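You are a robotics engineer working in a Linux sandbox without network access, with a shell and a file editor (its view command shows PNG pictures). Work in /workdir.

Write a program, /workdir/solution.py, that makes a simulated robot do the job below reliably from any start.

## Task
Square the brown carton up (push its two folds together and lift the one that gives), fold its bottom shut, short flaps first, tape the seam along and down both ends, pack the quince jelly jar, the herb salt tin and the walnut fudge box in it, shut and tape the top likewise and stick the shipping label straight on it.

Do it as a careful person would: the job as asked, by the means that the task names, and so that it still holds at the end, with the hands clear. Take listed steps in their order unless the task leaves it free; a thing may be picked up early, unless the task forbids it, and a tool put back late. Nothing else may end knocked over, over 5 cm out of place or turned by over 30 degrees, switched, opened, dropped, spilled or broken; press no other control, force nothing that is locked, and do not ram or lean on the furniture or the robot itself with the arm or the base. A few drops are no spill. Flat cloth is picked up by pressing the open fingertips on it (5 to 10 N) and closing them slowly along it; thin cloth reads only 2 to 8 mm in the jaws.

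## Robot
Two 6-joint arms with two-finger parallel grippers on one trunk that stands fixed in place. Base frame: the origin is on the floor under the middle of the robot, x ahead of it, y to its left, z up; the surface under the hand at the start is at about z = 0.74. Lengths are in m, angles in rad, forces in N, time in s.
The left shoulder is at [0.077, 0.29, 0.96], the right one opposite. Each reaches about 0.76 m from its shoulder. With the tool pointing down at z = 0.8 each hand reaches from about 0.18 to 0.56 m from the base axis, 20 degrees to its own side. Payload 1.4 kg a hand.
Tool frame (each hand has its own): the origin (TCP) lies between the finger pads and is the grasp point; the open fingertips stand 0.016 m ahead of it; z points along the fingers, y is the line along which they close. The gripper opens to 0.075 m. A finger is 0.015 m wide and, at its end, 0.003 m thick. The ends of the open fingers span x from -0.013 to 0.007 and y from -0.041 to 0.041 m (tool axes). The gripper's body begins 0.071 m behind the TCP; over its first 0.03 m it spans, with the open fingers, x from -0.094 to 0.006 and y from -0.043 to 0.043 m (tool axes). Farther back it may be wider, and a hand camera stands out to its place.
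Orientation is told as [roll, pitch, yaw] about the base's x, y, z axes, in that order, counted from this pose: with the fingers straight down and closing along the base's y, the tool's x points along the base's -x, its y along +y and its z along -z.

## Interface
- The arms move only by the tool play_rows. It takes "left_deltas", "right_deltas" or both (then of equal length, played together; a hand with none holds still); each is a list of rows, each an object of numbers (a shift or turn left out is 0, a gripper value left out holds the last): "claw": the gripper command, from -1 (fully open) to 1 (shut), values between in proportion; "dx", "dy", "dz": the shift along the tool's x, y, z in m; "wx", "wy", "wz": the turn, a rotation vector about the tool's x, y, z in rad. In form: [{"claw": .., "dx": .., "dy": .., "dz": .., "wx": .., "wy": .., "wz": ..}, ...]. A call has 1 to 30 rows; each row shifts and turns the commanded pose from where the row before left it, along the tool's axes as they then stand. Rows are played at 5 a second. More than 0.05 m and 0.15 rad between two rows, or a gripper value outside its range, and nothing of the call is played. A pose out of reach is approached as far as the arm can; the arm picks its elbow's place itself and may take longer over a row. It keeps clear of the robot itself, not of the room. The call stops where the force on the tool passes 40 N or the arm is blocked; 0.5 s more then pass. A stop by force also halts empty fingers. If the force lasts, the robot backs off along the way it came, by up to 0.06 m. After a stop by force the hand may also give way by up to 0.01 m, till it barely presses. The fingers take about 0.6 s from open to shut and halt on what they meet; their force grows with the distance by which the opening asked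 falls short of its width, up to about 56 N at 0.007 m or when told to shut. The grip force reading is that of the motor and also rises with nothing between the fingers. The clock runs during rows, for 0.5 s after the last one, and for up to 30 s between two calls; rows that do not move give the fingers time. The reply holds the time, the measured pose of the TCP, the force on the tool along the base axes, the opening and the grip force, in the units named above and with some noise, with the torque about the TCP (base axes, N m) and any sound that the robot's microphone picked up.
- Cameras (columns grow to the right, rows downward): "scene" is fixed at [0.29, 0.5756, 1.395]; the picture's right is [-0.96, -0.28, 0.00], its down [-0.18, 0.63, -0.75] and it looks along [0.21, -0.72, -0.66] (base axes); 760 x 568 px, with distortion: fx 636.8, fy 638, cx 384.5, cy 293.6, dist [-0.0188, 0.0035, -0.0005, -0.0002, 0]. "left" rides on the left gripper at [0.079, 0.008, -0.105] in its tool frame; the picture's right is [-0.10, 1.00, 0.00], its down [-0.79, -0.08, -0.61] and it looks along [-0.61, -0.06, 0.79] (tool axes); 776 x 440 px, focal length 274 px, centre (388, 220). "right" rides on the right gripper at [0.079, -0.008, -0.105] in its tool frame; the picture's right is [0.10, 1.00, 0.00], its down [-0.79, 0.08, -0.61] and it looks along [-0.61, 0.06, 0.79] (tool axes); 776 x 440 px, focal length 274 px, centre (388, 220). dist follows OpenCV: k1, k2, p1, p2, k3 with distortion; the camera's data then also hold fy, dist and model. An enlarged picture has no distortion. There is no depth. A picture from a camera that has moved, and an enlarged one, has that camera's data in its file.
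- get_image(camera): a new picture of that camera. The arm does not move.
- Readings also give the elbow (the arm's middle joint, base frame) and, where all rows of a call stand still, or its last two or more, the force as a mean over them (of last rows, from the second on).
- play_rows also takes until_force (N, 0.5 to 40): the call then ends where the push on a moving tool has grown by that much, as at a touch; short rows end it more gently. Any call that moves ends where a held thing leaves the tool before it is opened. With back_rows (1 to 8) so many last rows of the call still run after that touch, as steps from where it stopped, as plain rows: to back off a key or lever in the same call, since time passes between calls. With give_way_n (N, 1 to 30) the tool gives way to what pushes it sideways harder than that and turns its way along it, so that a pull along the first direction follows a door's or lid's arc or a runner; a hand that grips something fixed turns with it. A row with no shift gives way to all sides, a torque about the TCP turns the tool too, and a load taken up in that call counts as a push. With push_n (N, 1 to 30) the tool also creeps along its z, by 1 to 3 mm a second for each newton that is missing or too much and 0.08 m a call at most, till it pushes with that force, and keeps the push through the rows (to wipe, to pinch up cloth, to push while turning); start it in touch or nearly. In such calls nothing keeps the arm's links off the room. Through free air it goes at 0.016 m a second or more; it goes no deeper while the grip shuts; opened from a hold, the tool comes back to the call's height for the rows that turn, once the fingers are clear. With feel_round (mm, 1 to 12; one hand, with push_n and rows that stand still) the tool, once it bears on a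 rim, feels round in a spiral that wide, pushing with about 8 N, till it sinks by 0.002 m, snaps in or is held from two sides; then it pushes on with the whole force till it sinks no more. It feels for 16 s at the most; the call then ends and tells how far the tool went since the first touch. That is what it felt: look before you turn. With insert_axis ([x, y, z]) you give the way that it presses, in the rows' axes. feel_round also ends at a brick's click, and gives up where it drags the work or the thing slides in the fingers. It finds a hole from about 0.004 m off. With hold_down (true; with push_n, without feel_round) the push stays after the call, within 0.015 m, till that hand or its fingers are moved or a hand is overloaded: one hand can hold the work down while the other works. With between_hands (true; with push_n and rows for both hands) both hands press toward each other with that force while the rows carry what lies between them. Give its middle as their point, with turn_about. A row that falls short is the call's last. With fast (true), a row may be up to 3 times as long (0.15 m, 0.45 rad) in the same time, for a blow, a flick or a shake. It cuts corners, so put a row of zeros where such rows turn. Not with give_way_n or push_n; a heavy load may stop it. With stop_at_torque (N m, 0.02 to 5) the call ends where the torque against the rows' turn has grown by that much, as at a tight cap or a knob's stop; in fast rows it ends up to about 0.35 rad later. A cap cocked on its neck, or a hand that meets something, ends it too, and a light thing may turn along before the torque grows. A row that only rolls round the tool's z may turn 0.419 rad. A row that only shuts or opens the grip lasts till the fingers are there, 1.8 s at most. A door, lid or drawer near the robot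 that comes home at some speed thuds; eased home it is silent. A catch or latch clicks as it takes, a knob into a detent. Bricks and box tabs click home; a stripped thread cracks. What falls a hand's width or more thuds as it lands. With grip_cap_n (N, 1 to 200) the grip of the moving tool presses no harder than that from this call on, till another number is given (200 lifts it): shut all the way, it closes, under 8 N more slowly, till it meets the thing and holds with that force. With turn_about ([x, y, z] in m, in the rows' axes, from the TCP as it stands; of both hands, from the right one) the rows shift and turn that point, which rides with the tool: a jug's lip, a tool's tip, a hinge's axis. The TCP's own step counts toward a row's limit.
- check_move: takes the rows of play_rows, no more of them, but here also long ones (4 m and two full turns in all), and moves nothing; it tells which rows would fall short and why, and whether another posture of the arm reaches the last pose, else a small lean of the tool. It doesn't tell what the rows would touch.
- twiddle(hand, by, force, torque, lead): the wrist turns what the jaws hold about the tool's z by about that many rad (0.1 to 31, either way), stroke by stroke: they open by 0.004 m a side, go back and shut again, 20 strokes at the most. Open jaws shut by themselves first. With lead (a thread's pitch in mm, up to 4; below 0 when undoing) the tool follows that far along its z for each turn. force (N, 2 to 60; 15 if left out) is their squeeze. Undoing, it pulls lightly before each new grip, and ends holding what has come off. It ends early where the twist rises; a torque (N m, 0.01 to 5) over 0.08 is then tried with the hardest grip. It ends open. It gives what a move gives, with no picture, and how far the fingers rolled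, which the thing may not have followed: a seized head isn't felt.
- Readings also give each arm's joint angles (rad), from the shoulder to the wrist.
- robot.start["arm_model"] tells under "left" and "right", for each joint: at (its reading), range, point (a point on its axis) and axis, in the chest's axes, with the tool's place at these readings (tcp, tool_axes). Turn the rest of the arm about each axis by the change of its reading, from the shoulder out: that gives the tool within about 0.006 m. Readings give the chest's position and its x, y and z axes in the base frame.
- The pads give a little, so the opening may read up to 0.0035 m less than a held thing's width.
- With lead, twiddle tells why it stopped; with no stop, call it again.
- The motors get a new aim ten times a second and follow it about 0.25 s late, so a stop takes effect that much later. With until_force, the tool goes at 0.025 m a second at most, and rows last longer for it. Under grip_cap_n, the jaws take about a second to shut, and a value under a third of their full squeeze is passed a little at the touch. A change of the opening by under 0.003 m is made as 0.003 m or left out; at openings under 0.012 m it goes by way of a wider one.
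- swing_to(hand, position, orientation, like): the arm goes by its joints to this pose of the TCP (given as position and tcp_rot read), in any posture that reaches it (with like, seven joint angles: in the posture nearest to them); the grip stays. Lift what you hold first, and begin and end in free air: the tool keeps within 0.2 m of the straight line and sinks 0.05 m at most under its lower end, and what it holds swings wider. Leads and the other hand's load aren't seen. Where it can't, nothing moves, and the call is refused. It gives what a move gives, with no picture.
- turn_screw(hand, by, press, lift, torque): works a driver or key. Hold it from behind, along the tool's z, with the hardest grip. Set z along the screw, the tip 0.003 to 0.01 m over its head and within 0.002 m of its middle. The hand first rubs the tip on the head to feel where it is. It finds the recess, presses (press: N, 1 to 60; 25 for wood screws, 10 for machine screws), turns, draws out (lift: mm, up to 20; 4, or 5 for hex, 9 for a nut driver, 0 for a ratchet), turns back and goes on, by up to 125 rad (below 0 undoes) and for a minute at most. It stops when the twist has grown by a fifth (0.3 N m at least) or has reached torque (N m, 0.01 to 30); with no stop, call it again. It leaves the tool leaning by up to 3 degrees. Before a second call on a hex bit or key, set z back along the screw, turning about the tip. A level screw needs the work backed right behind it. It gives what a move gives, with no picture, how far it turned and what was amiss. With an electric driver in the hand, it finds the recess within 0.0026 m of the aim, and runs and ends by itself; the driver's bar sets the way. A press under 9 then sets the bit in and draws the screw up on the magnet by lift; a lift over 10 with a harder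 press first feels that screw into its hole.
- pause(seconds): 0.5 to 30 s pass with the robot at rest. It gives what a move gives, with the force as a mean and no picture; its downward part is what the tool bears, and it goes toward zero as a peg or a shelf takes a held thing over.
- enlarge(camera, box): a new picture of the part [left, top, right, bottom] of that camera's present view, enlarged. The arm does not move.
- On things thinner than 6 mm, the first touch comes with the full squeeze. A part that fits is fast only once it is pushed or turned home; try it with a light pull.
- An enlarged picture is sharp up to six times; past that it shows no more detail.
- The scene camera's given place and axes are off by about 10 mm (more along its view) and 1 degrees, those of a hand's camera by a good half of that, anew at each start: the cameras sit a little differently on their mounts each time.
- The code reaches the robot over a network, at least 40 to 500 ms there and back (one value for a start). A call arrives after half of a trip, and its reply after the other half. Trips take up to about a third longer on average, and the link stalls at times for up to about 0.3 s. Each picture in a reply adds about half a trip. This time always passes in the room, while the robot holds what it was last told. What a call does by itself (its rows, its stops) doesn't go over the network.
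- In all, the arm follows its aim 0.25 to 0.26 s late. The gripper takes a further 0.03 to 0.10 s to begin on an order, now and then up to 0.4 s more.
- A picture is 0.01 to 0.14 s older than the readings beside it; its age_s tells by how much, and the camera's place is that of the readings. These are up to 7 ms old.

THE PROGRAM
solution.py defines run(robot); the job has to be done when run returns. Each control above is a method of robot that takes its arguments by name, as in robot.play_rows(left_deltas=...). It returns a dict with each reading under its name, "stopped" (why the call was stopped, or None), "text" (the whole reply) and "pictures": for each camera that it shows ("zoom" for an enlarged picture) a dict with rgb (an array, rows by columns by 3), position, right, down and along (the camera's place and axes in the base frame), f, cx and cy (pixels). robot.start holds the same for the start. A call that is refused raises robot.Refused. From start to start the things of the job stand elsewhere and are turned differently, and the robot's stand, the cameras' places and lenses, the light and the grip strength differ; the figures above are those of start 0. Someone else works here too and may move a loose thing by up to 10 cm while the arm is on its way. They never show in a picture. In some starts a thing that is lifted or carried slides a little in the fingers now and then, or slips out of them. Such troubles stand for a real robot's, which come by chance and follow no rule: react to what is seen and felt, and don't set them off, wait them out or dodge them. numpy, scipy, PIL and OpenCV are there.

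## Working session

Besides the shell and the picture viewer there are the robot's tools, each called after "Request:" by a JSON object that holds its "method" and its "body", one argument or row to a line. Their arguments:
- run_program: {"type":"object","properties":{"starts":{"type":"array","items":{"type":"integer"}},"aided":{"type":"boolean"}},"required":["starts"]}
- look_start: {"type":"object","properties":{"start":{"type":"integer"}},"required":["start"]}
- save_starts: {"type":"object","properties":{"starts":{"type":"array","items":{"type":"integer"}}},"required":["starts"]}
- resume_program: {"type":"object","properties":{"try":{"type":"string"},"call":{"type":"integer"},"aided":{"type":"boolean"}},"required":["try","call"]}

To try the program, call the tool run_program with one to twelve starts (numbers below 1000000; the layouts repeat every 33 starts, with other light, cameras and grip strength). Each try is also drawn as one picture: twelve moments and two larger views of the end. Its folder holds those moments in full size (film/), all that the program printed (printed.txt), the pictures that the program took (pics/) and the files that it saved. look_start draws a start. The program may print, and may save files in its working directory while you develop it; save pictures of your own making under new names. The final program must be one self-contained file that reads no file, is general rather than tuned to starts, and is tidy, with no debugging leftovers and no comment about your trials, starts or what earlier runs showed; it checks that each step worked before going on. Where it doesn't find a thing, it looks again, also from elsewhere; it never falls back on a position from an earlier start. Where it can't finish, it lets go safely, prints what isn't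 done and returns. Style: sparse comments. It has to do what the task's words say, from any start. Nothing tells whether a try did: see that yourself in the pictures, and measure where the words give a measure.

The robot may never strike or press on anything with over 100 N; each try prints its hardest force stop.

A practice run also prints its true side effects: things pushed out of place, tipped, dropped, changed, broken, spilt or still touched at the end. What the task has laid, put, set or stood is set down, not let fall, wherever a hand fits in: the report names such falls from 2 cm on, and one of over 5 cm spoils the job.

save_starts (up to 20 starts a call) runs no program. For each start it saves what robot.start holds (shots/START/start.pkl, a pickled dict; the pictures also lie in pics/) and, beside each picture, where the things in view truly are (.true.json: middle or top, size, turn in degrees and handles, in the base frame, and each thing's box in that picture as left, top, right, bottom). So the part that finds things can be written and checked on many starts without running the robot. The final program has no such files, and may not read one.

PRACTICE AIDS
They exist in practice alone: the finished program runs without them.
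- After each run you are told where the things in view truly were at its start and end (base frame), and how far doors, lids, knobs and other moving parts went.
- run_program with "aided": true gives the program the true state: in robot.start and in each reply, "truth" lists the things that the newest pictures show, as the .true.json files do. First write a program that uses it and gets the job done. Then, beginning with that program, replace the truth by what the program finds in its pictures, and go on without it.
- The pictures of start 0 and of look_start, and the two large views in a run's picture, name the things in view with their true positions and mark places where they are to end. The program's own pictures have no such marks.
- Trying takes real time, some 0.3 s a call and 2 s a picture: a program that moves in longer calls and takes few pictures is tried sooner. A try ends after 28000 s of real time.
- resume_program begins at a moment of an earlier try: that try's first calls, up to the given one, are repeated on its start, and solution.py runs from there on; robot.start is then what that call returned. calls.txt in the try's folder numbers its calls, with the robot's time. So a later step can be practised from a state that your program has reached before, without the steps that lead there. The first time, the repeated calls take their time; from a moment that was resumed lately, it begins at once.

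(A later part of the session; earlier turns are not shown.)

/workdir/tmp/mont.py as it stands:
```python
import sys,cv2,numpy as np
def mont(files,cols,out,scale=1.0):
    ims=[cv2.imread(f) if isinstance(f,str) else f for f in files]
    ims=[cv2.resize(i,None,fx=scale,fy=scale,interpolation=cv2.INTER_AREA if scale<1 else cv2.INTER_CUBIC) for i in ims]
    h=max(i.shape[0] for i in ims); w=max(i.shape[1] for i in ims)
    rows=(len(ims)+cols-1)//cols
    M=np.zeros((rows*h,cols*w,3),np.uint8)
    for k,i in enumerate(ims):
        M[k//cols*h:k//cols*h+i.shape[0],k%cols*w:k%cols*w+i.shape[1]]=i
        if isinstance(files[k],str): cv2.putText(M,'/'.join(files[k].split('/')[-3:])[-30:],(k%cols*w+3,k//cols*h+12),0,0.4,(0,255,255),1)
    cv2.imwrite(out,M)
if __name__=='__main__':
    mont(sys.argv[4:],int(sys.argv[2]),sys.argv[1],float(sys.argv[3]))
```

Request:
{"method": "resume_program", "body": {
  "try": "071_start3",
  "call": 398,
  "aided": true
}}

```text
start 3: the program ran to its end; ended at 760 s after 35 calls; force stops 0; side effects: parcel label is still touched; picture: runs/073_start3/film.png
truly, at the start (base frame, m): brown carton middle [0.445, -0.167, 0.742], turned -90.0 degrees; quince jelly jar middle [0.446, 0.01, 0.777], turned -90.0 degrees; brown carton inside top [0.398, -0.167, 0.816], turned -90.0 degrees; herb salt tin middle [0.446, 0.11, 0.77], turned -90.0 degrees; walnut fudge box middle [0.317, 0.093, 0.758], turned 64.0 degrees; shipping label middle [0.559, 0.05, 0.815], turned -90.0 degrees; brown carton left bottom flap middle [0.359, -0.135, 0.748], turned to 0.0 degrees (shut 90.0, open 0.0); brown carton front bottom flap middle [0.355, -0.167, 0.742], turned to 0.0 degrees (shut 90.0, open 0.0); brown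 carton left wall middle [0.445, -0.135, 0.748], turned to 2.0 degrees (shut 90.0, open 0.0); brown carton back bottom flap middle [0.355, -0.312, 0.751], turned to 0.0 degrees (shut 90.0, open 0.0); brown carton right bottom flap middle [0.359, -0.345, 0.744], turned to -0.0 degrees (shut 90.0, open 0.0); brown carton back wall middle [0.445, -0.312, 0.751], turned to 178.0 degrees (shut 90.0, open 0.0); brown carton left top flap middle [0.532, -0.135, 0.748], turned to 0.0 degrees (shut 90.0, open 0.0); brown carton front top flap middle [0.536, -0.167, 0.742], turned to 0.0 degrees (shut 90.0, open 0.0); brown carton right wall middle [0.445, -0.345, 0.744], turned to 2.0 degrees (shut 90.0, open 0.0); label stand middle [0.589, 0.05, 0.777], turned -90.0 degrees
truly, at the end (base frame, m): brown carton middle [0.406, -0.238, 0.795], turned 138.0 degrees; shipping label middle [0.492, -0.171, 0.857], turned -137.0 degrees; brown carton back top flap middle [0.479, -0.153, 0.848], turned to 90.2 degrees (shut 90.0, open 0.0); brown carton left top flap middle [0.506, -0.23, 0.844], turned to 89.9 degrees (shut 90.0, open 0.0); brown carton back wall middle [0.504, -0.126, 0.795], turned to 91.1 degrees (shut 90.0, open 0.0); brown carton right top flap middle [0.404, -0.134, 0.844], turned to 89.9 degrees (shut 90.0, open 0.0); brown carton front top flap middle [0.431, -0.21, 0.848], turned to 90.2 degrees (shut 90.0, open 0.0); brown carton left wall middle [0.534, -0.254, 0.795], turned to 88.9 degrees (shut 90.0, open 0.0); brown carton right wall middle [0.376, -0.11, 0.795], turned to 88.9 degrees (shut 90.0, open 0.0); brown carton right bottom flap middle [0.404, -0.134, 0.745], turned to 89.7 degrees (shut 90.0, open 0.0); brown carton front bottom flap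 middle [0.431, -0.21, 0.742], turned to 90.0 degrees (shut 90.0, open 0.0); label stand middle [0.588, 0.05, 0.777], turned -90.0 degrees; carton leaflet middle [0.805, -0.24, 0.873], turned -90.0 degrees
truly, parts that move: brown carton left bottom flap turns from 90 (shut) to 0 (open) degrees: 0 at the start, 0 to 0 on the way, 0 at the end; brown carton front bottom flap turns from 90 (shut) to 0 (open) degrees: 0 at the start, 0 to 90 on the way, 90 at the end; brown carton left wall turns from 90 (shut) to 0 (open) degrees: 2 at the start, 2 to 88.9 on the way, 88.9 at the end; brown carton back bottom flap turns from 90 (shut) to 0 (open) degrees: 0 at the start, 0 to 0 on the way, 0 at the end; brown carton right bottom flap turns from 90 (shut) to 0 (open) degrees: -0 at the start, -0 to 89.7 on the way, 89.7 at the end; brown carton back wall turns from 90 (shut) to 0 (open) degrees: 178 at the start, 91.1 to 178 on the way, 91.1 at the end; brown carton left top flap turns from 90 (shut) to 0 (open) degrees: 0 at the start, 0 to 90 on the way, 89.9 at the end; brown carton front top flap turns from 90 (shut) to 0 (open) degrees: 0 at the start, 0 to 90.3 on the way, 90.2 at the end
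  r go: m=0.88 k=6 z=[ 0.03  0.08 -1.  ] x=[-0.   1.   0.1]
    low [ -5. -33.   7.] -137.0 6 [0.849, 0.865] 0.0002 tips [ 30 -56   8] [ -8 147 173]
    unpressed tug [  1. -34.   5.] -136.0 3 [0.849, 0.861] 0.0002 tips [ 35 -58   5] [ -8 147 173]
    unpressed lift [ -3. -35.  13.] -138.0 14 [0.849, 0.876] 0.0002 tips [ 31 -55  21] [ -8 147 173]
    2N tug [ -1. -35.   5.] -136.0 0 [0.849, 0.86] 0.0002 tips [ 34 -59   5] [-22 -32  30]
    2N lift [ -2. -35.  13.] -136.0 26 [0.85, 0.876] 0.0002 tips [ 30 -56  21] [-22 -32  30]
    5N tug [ -1. -37.   5.] -135.0 0 [0.849, 0.86] 0.0002 tips [ 34 -59   5] [-23 -33  31]
    5N lift [ -3. -37.  12.] -137.0 13 [0.849, 0.876] 0.0002 tips [ 30 -57  21] [-23 -33  31]
    9N tug [ -1. -37.   5.] -135.0 0 [0.85, 0.86] 0.0002 tips [ 34 -60   5] [-22 -34  31]
    9N lift [ -3. -37.  14.] -135.0 31 [0.85, 0.878] 0.0002 tips [ 29 -57  23] [-23 -34  31]
```

```bash
cd /workdir; python tmp/mont.py tmp/a.png 3 0.66 $(ls runs/073_start3/pics/*zoom.png | tail -9)
```

```text
(no output)
```

View /workdir/tmp/a.png

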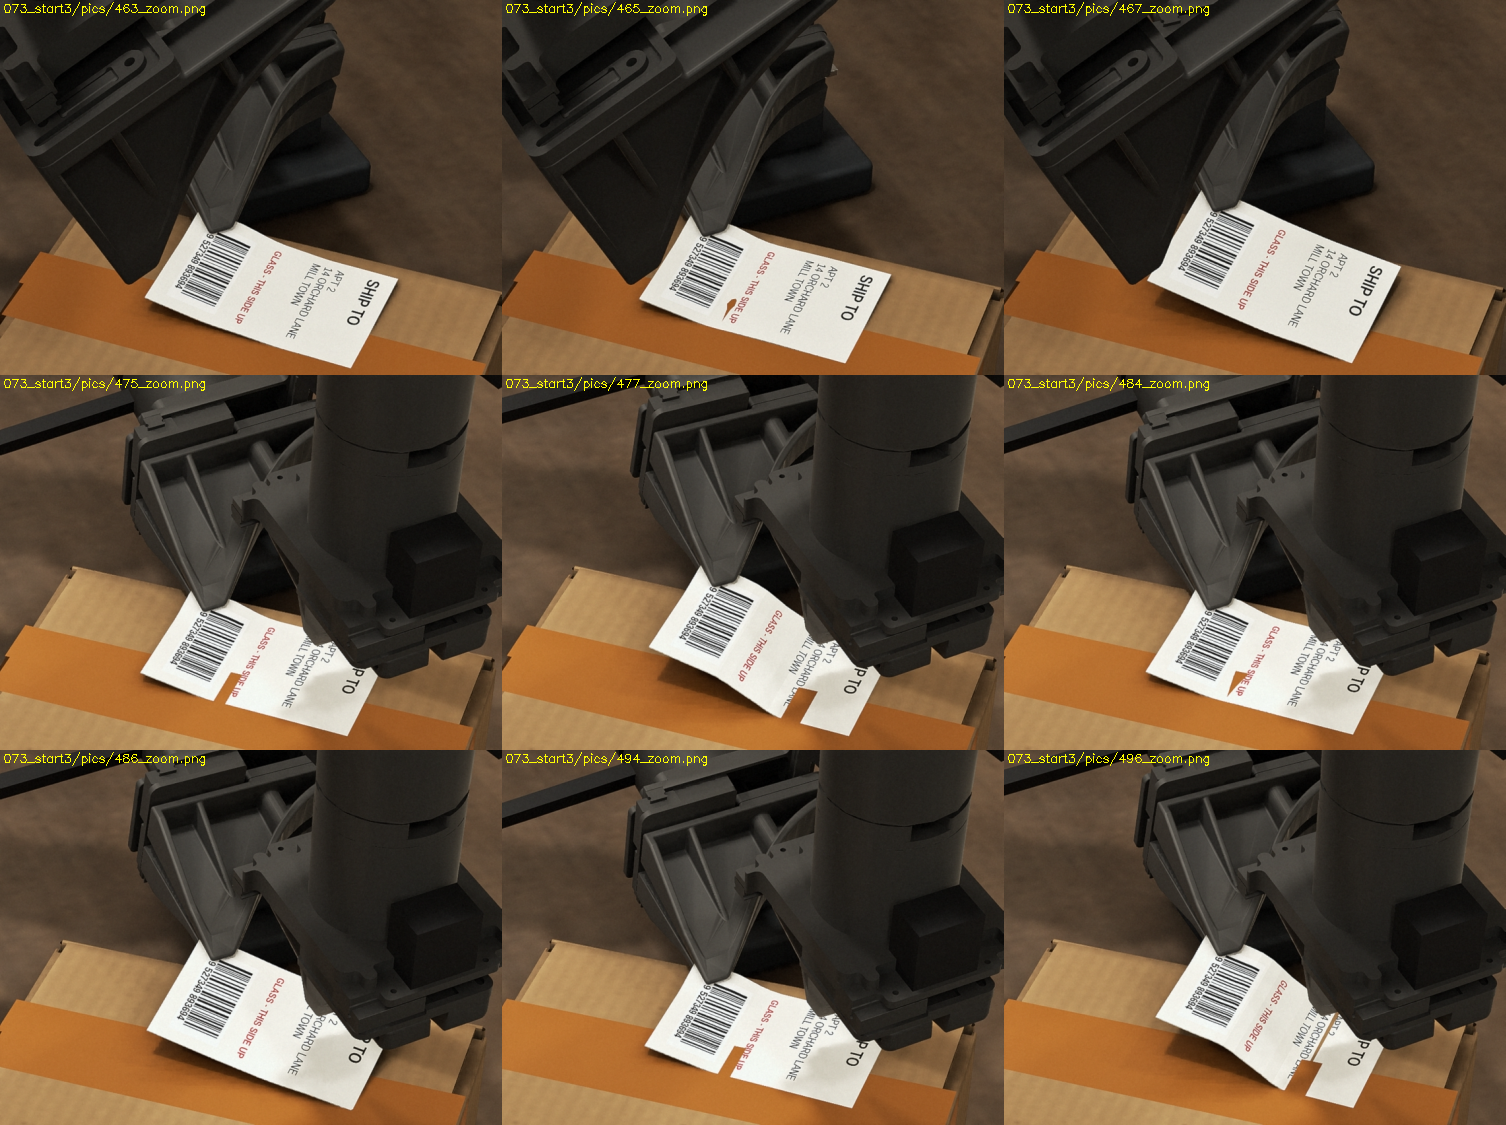

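```bash
cd /workdir; ls; wc -l src/*.py dev/*.py
```

```text
dev
pics
runs
shots
solution.py
src
start0
tmp
   156 src/a_geom.py
   255 src/b_arm.py
   203 src/c_rig.py
    95 src/d_things.py
    21 src/e_camera.py
    37 src/h_carton.py
   124 src/i_shut.py
   109 src/j_pack.py
   112 src/k_tape.py
    44 src/l_label.py
    10 dev/col.py
    38 dev/dry.py
    84 dev/exp.py
    10 dev/gun.py
    50 dev/kin.py
   171 dev/lab.py
   143 dev/mot.py
   104 dev/old_037.py
    42 dev/old_038.py
    68 dev/old_044.py
    28 dev/old_045.py
    40 dev/old_051.py
    41 dev/old_052.py
    33 dev/old_053.py
    28 dev/old_054.py
    34 dev/old_058.py
    56 dev/old_063.py
    30 dev/old_066.py
   142 dev/vis.py
    48 dev/world.py
  2356 total
```

```bash
cd /workdir; cat src/a_geom.py src/b_arm.py
```

```text
"""Squares up a carton, tapes its bottom, packs it, tapes its top and labels it."""
import cv2
import numpy as np
from scipy.ndimage import map_coordinates
from scipy.spatial.transform import Rotation

HANDS = ('left', 'right')
SIDE = {'left': -1.0, 'right': 1.0}
TABLE = 0.74
EX, EY, EZ = np.eye(3)
rad = np.radians


class Failed(Exception):
    """A step could not be done."""


def need(ok, what):
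    if not ok:
        raise Failed(what)


# ---------------------------------------------------------------- geometry

def spin(axis, angle):
    c, s = np.cos(angle), np.sin(angle)
    R = np.zeros(np.shape(angle) + (3, 3))
    i, j = (axis + 1) % 3, (axis + 2) % 3
    R[..., axis, axis] = 1
    R[..., i, i] = R[..., j, j] = c
    R[..., i, j], R[..., j, i] = -s, s
    return R


def rx(angle):
    return spin(0, angle)


def ry(angle):
    return spin(1, angle)


def rz(angle):
    return spin(2, angle)


def rotv(v):
    return Rotation.from_rotvec(v).as_matrix()


def logr(R):
    return Rotation.from_matrix(R).as_rotvec()


def unit(v):
    v = np.asarray(v, float)
    return v / np.maximum(np.linalg.norm(v, axis=-1, keepdims=True), 1e-12)


def wrap(angle, period=2 * np.pi):
    return (angle + period / 2) % period - period / 2


def pose(R, p=(0, 0, 0)):
    T = np.zeros(np.broadcast_shapes(np.shape(R)[:-2], np.shape(p)[:-1]) + (4, 4))
    T[..., :3, :3], T[..., :3, 3], T[..., 3, 3] = R, p, 1
    return T


def shift(p):
    return pose(np.eye(3), p)


def planar(x, y, yaw, z=TABLE):
    return pose(rz(yaw), [x, y, z])


def inv(T):
    R = np.swapaxes(T[..., :3, :3], -1, -2)
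    return pose(R, -(R @ T[..., :3, 3:])[..., 0])


def apply(T, P):
    P = np.asarray(P, float)
    if P.ndim == 1:
        return T[..., :3, :3] @ P + T[..., :3, 3]
    return P @ np.swapaxes(T[..., :3, :3], -1, -2) + T[..., None, :3, 3]


def axes(z, x):
    """Rotation with the given z axis and its x axis as near to x as can be."""
    z = unit(z)
    x = unit(x - z * np.dot(x, z))
    return np.c_[x, np.cross(z, x), z]


def between(A, B, t):
    return pose(A[:3, :3] @ rotv(logr(A[:3, :3].T @ B[:3, :3]) * t), A[:3, 3] + (B[:3, 3] - A[:3, 3]) * t)


def gap(A, B):
    return np.linalg.norm(A[:3, 3] - B[:3, 3]), np.linalg.norm(logr(A[:3, :3].T @ B[:3, :3]))


def nudge(T, v):
    return T @ pose(rotv(v[3:]), v[:3])


def heading(v):
    return np.arctan2(v[1], v[0])


def grid(*values):
    """All combinations of the values, as one array for each."""
    return [v.ravel() for v in np.meshgrid(*values, indexing='ij')]


def raised(T, by):
    return shift(EZ * by) @ T


def box(T, lo, hi):
    lo, hi = np.array(lo, float), np.array(hi, float)
    return inv(T @ shift((lo + hi) / 2)), np.abs(hi - lo) / 2, 0.0


def cylinder(T, radius, z0, z1):
    return inv(T @ shift(EZ * (z0 + z1) / 2)), EZ * abs(z1 - z0) / 2, radius


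def rod(a, b, radius):
    d = np.subtract(b, a)
    return cylinder(pose(axes(d, [.3, .5, .7]), a), radius, -radius / 2, np.linalg.norm(d) + radius / 2)


def grown(solids, by):
    return {name: (frame, half + by, radius) for name, (frame, half, radius) in solids.items()}


def distance(solid, P):
    frame, half, radius = solid
    d = np.maximum(np.abs(P @ frame[:3, :3].T + frame[:3, 3]) - half, 0)
    flat = np.maximum(np.sqrt(d[..., 0] ** 2 + d[..., 1] ** 2) - radius, 0)
    return np.sqrt(flat ** 2 + d[..., 2] ** 2)


def shell(lo, hi, step):
    grid = [np.linspace(a, b, max(2, round((b - a) / step) + 1)) for a, b in zip(lo, hi)]
    P = np.stack(np.meshgrid(*grid, indexing='ij'), -1).reshape(-1, 3)
    return P[(np.isclose(P, lo) | np.isclose(P, hi)).any(1)]


def rings(centre, radius, heights, count=12):
    a = np.linspace(0, 2 * np.pi, count, endpoint=False)
    return np.vstack([np.c_[centre[0] + radius * np.cos(a), centre[1] + radius * np.sin(a), np.full(count, z)]
                      for z in heights])
# ---------------------------------------------------------------- the arms

LOW = np.array([-2.583, -1.536, 0.035, -1.536, 0.035, -2.059])
HIGH = np.array([3.019, 2.059, 3.054, 1.536, 3.107, 2.059])
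STIFFNESS = np.array([80, 80, 80, 10, 10, 10.0])
UPPER, FORE, BEND, WRIST = 0.264, 0.2523, 0.2402, 0.0737
FLANGE = np.array([0.0442, 0.0, 0.1665])
DOWN = np.diag([-1.0, 1.0, -1.0])
TIP = np.array([0.003, 0.0, 0.016])
OPEN = 0.075


def base_of(hand):
    return np.array([0.06, -0.3 * SIDE[hand], 0.96])


def chain(hand, q):
    """Tool pose, points along the arm from the shoulder to the wrist's motor, and the elbow's two sides."""
    s = SIDE[hand]
    q = np.moveaxis(q, -1, 0)
    H = rz(s * q[0])
    shoulder = base_of(hand) + H[..., 0] * 0.02
    elbow = shoulder + (H @ ry(q[1]))[..., 2] * UPPER
    wrist = elbow + (H @ ry(q[1] + q[2] - BEND))[..., 2] * FORE
    F = H @ ry(q[1] + q[2] + q[3])
    end = wrist + F[..., 2] * WRIST
    R = F @ rx(s * (q[4] - np.pi / 2)) @ rz(s * q[5])
    forearm = elbow - (H @ ry(q[1] + q[2]))[..., 0] * FORE * np.sin(BEND)
    joints = (shoulder, elbow, forearm, wrist, end, end - F[..., 0] * 0.058)
    return pose(R, end + R @ FLANGE), joints, (elbow - H[..., 1] * 0.028, elbow + H[..., 1] * 0.028)


def fk(hand, q):
    return chain(hand, q)[0]


def ik(hand, T):
    """Joint angles, and how far they stay from their limits."""
    s, R = SIDE[hand], T[..., :3, :3]
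    d = T[..., :3, 3] - R @ FLANGE - base_of(hand)
    swing = np.arctan2(d[..., 1], d[..., 0])
    Q = rz(-swing) @ R
    yaw = np.arcsin(np.clip(-Q[..., 1, 2], -1, 1))
    pitch = wrap(np.arctan2(Q[..., 0, 2], Q[..., 2, 2]) - 2.3) + 2.3
    M = rx(-yaw) @ ry(-pitch) @ Q
    r = np.hypot(d[..., 0], d[..., 1]) - 0.02 - WRIST * np.sin(pitch)
    z = d[..., 2] - WRIST * np.cos(pitch)
    span = np.hypot(r, z)
    bend = np.arccos(np.clip((span ** 2 - UPPER ** 2 - FORE ** 2) / (2 * UPPER * FORE), -1, 1))
    lean = np.arctan2(r, z) - np.arctan2(FORE * np.sin(bend), UPPER + FORE * np.cos(bend))
    q = np.stack([s * swing, lean, bend + BEND, pitch - lean - bend - BEND, s * yaw + np.pi / 2,
                  s * np.arctan2(M[..., 1, 0], M[..., 0, 0])], -1)
    return q, np.minimum(np.minimum(q - LOW, HIGH - q).min(-1), (UPPER + FORE - span) * 10)


def within_reach(hand, T, margin=0.12):
    """The pose, with the tool tipped away from the shoulder as far as the wrist needs it."""
    across = unit(np.cross(T[:3, 3] - base_of(hand), EZ))
    tipped = pose(rotv(rad(np.arange(0, 60, 2.0))[:, None] * across) @ T[:3, :3], T[:3, 3])
    return tipped[np.argmax(np.minimum(ik(hand, tipped)[1], margin))]


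def levers(hand, q, point):
    """How a point of the tool moves with each joint."""
    P = apply(fk(hand, q[..., None, :] + np.r_[np.zeros((1, 6)), np.eye(6)] * 1e-6), point)
    return (P[..., 1:, :] - P[..., :1, :]) / 1e-6


def leaning(hand, q, push, point=TIP):
    """The angles that have to be asked of the soft joints for a push at q."""
    return q + levers(hand, q, point) @ push / STIFFNESS


# Sections of a finger: z, least x and thickness.
SECTIONS = np.array([[.016, -.002, .003], [0, -.018, .005], [-.02, -.038, .012], [-.037, -.057, .02],
                     [-.052, -.093, .025], [-.066, -.093, .025]])


def finger_points():
    points = []
    for z in (.016, .008, 0, -.008, -.016, -.025, -.034, -.043, -.052, -.064):
        x, thick = (np.interp(-z, -SECTIONS[:, 0], SECTIONS[:, k]) for k in (1, 2))
        points += [[u, y, z] for u in np.linspace(x, .007, 2 + int((.007 - x) / .016)) for y in (0, thick)]
    return np.array(points)


FINGER = finger_points()
PALM = np.vstack([shell([-.095, -.042, -.086], [.007, .042, -.062], .018),
                  rings([-.044, 0], .029, np.arange(-.1, -.2, -.02), 10),
                  shell([.077, -.019, -.132], [.099, .019, -.11], .02),
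                  [[x, 0, -.122] for x in np.arange(-.01, .08, .015)]])
FIXTURES = {'table': box(np.eye(4), [.2, -1, .6], [1.2, 1, TABLE]),
            'slab': box(np.eye(4), [-.3, -.39, .8], [.163, .39, .896]),
            **{hand + ' base': cylinder(shift(base_of(hand)), .065, -.07, .05) for hand in HANDS}}

TRUNK = {name: solid for name, solid in FIXTURES.items() if name != 'table'}
REST = {hand: fk(hand, np.array([0, -.1, 1.7, 1.1, 1.57, 0])) for hand in HANDS}


def hand_points(width):
    finger = FINGER + EY * width / 2
    return np.vstack([finger, finger * [1, -1, 1], PALM])


def arm_solids(hand, T, width):
    _, joints, elbow = chain(hand, ik(hand, T)[0])
    solids = [*(rod(a, b, .042) for a, b in [*zip(joints, joints[1:]), elbow]),
              box(T, [-.095, -.042, -.086], [.007, .042, -.052]), cylinder(T @ shift([-.044, 0, 0]), .03, -.2, -.08),
              box(T, [-.015, -.019, -.132], [.099, .019, -.11])]
    for (z0, _, _), (z1, x, thick) in zip(SECTIONS[:3], SECTIONS[1:4] + [[0, 0, 0], [0, 0, 0], [-.015, 0, 0]]):
        solids += [box(T, [x, s * width / 2, z0], [.007, s * (width / 2 + thick), z1]) for s in (-1, 1)]
    return {f'{hand} arm {k}': solid for k, solid in enumerate(solids)}


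def clearance(hand, q, points, solids, grace=0.0, most=0.03):
    """Least distance of the arm and of the tool's points from the solids, for each row of q."""
    T, joints, elbow = chain(hand, q)
    spans = (np.linspace(.55, 1, 4), [1], np.linspace(.16, 1, 6), [.5, 1], [1])
    links = np.stack([*elbow, *(a + (b - a) * t for a, b, span in zip(joints, joints[1:], spans) for t in span)], 1)
    P = apply(T, points)
    middle = points.mean(0)
    radius = np.linalg.norm(points - middle, axis=1).max()
    middle = apply(T, middle)
    least = np.full(len(q), most)
    for name, solid in solids.items():
        if name != hand + ' base':
            least = np.minimum(least, distance(solid, links).min(1) - .042)
        near = np.flatnonzero(distance(solid, middle) < radius + least)
        if len(near):
            least[near] = np.minimum(least[near], (distance(solid, P[near]) + grace).min(1))
    return least


def orientations(count=6000):
    """Rotations spread evenly (a super-Fibonacci spiral)."""
    k = np.arange(count) + 0.5
    r, s = np.sqrt(k / count), np.sqrt(1 - k / count)
    a, b = 2 * np.pi * k / np.sqrt(2), 2 * np.pi * k / 1.533751168755204
    return Rotation.from_quat(np.c_[r * np.sin(a), r * np.cos(a), s * np.sin(b), s * np.cos(b)]).as_matrix()


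ORIENTATIONS = orientations()
WOBBLES = rotv(np.random.default_rng(0).normal(size=(60, 3)))


def best_of(hand, options, stages, points, grace=0.0, cost=0.0, room=0.02):
    """Rates ways to hold the tool. stages: (frame, solids[, push]); the tool stands at frame @ option in each."""
    q, margin = ik(hand, np.array([stage[0] for stage in stages])[:, None] @ options)
    for k, stage in enumerate(stages):
        if len(stage) > 2:
            q[k] = leaning(hand, q[k], stage[2])
            margin[k] = np.minimum(margin[k], ik(hand, fk(hand, q[k]))[1] + 0.15)
    reach = np.minimum(margin.min(0) / 0.3, 1)
    reach[np.abs(np.diff(q, axis=0)).max((0, 2), initial=0) > 2.5] = -1
    cost = np.broadcast_to(cost, reach.shape)
    order = np.argsort(cost - reach)
    best = (-9.0, None, -9.0)
    for part in np.array_split(order, 1 + len(order) // 24):
        merit = reach[part].copy()
        for k, (_, solids, *_) in enumerate(stages):
            alive = np.flatnonzero((merit - cost[part] > best[0]) & (merit > 0))
            if len(alive):
                free = clearance(hand, q[k, part[alive]], points, solids, grace, room)
                merit[alive] = np.minimum(merit[alive], free / room)
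        k = np.argmax(merit - cost[part])
        if merit[k] - cost[part[k]] > best[0]:
            best = (merit[k] - cost[part[k]], part[k], merit[k])
    return best[1], best[2]


def select(hand, what, options, stages, points, cost=0.0, room=0.012):
    k, merit = best_of(hand, options, stages, points, 0.0, cost, room)
    need(merit > 0.1, f'the {hand} hand finds no way to {what}')
    return k


def choose(hand, stages, cost, point=TIP, width=0.0, options=ORIENTATIONS):
    """Best way to touch the origins of the stages' frames with a point of the tool, and its merit (1 at best)."""
    points = hand_points(width)
    grace = np.maximum(0, 0.02 - 0.4 * np.linalg.norm(points - point, axis=1))
    for spread in (0.1, 0.04, None):
        costs = cost(options)
        options, costs = options[costs < 1], costs[costs < 1]
        holds = pose(options, -options @ point)
        k, merit = best_of(hand, holds, stages, points, grace, costs)
        if spread:
            options = options[k] @ rotv(np.r_[np.zeros((1, 3)), logr(WOBBLES) * spread])
    return holds[k], merit


def variants(R, *turns, weight=0.3):
    """R turned about each of the given axes by up to so many degrees either way, and a cost for each."""
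    options = np.reshape(R, (-1, 3, 3))
    cost = np.zeros(len(options))
    for axis, most in turns:
        angles = rad(np.linspace(-most, most, 1 + 2 * min(7, round(most / 6))))
        options = (rotv(angles[:, None] * unit(axis))[:, None] @ options).reshape(-1, 3, 3)
        cost = np.hypot(weight * angles[:, None] * (45 / most) ** 0.5, cost).ravel()
    return options, cost


def route(hand, start, goal, points, solids, room=0.022):
    """Joint angles that lead from start to goal clear of the solids, or None."""
    ends = np.array([start, goal])
    tight = np.minimum(room, clearance(hand, ends, points, solids) - 0.002)

    def free(a, b):
        q = a + (b - a) * np.linspace(0, 1, 2 + int(np.abs((b - a) * [2, 2, 2, 1, 1, .5]).max() / .05))[1:, None]
        away = np.abs(q[:, None] - ends).max(-1)
        wanted = np.minimum(room, (tight + 0.04 * np.maximum(away - 0.1, 0)).min(1))
        return (clearance(hand, q, points, solids) >= wanted).all() and fk(hand, q)[:, 0, 3].min() > 0.17

    if free(start, goal):
        return [start, goal]
    random = np.random.default_rng(1)
    trees = [[start], [goal]]
    parents = [[None], [None]]

    def grow(side, target, steps):
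        k = int(np.argmin(np.linalg.norm(np.array(trees[side]) - target, axis=1)))
        for _ in range(steps):
            d = target - trees[side][k]
            step = trees[side][k] + d * min(1, 0.3 / max(np.linalg.norm(d), 1e-9))
            if not free(trees[side][k], step):
                break
            trees[side].append(step)
            parents[side].append(k)
            k = len(trees[side]) - 1
            if np.allclose(step, target):
                return k, True
        return k, False

    for turn in range(1500):
        side = turn % 2
        middle = start + (goal - start) * random.random() + [0, -.2, -.1, 0, 0, 0]
        target = np.clip(middle + random.normal(size=6) * min(.7, .25 + turn / 300), LOW + .12, HIGH - .12)
        target[2] = max(target[2], BEND + 0.35)
        k = grow(side, target, 2)[0]
        j, met = grow(1 - side, trees[side][k], 20)
        if met:
            halves = []
            for tree, parent, i in zip(trees, parents, (j, k) if side else (k, j)):
                halves.append([])
                while i is not None:
                    halves[-1].append(tree[i])
                    i = parent[i]
            path = halves[0][::-1] + halves[1][1:]
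            for _ in range(2):
                short, i = [start], 0
                while i < len(path) - 1:
                    i = next((j for j in range(len(path) - 1, i + 1, -1) if free(path[i], path[j])), i + 1)
                    short.append(path[i])
                path = [a + (b - a) * t for a, b in zip(short, short[1:]) for t in (0, .3, .7)] + [goal]
            return short
    return None
```

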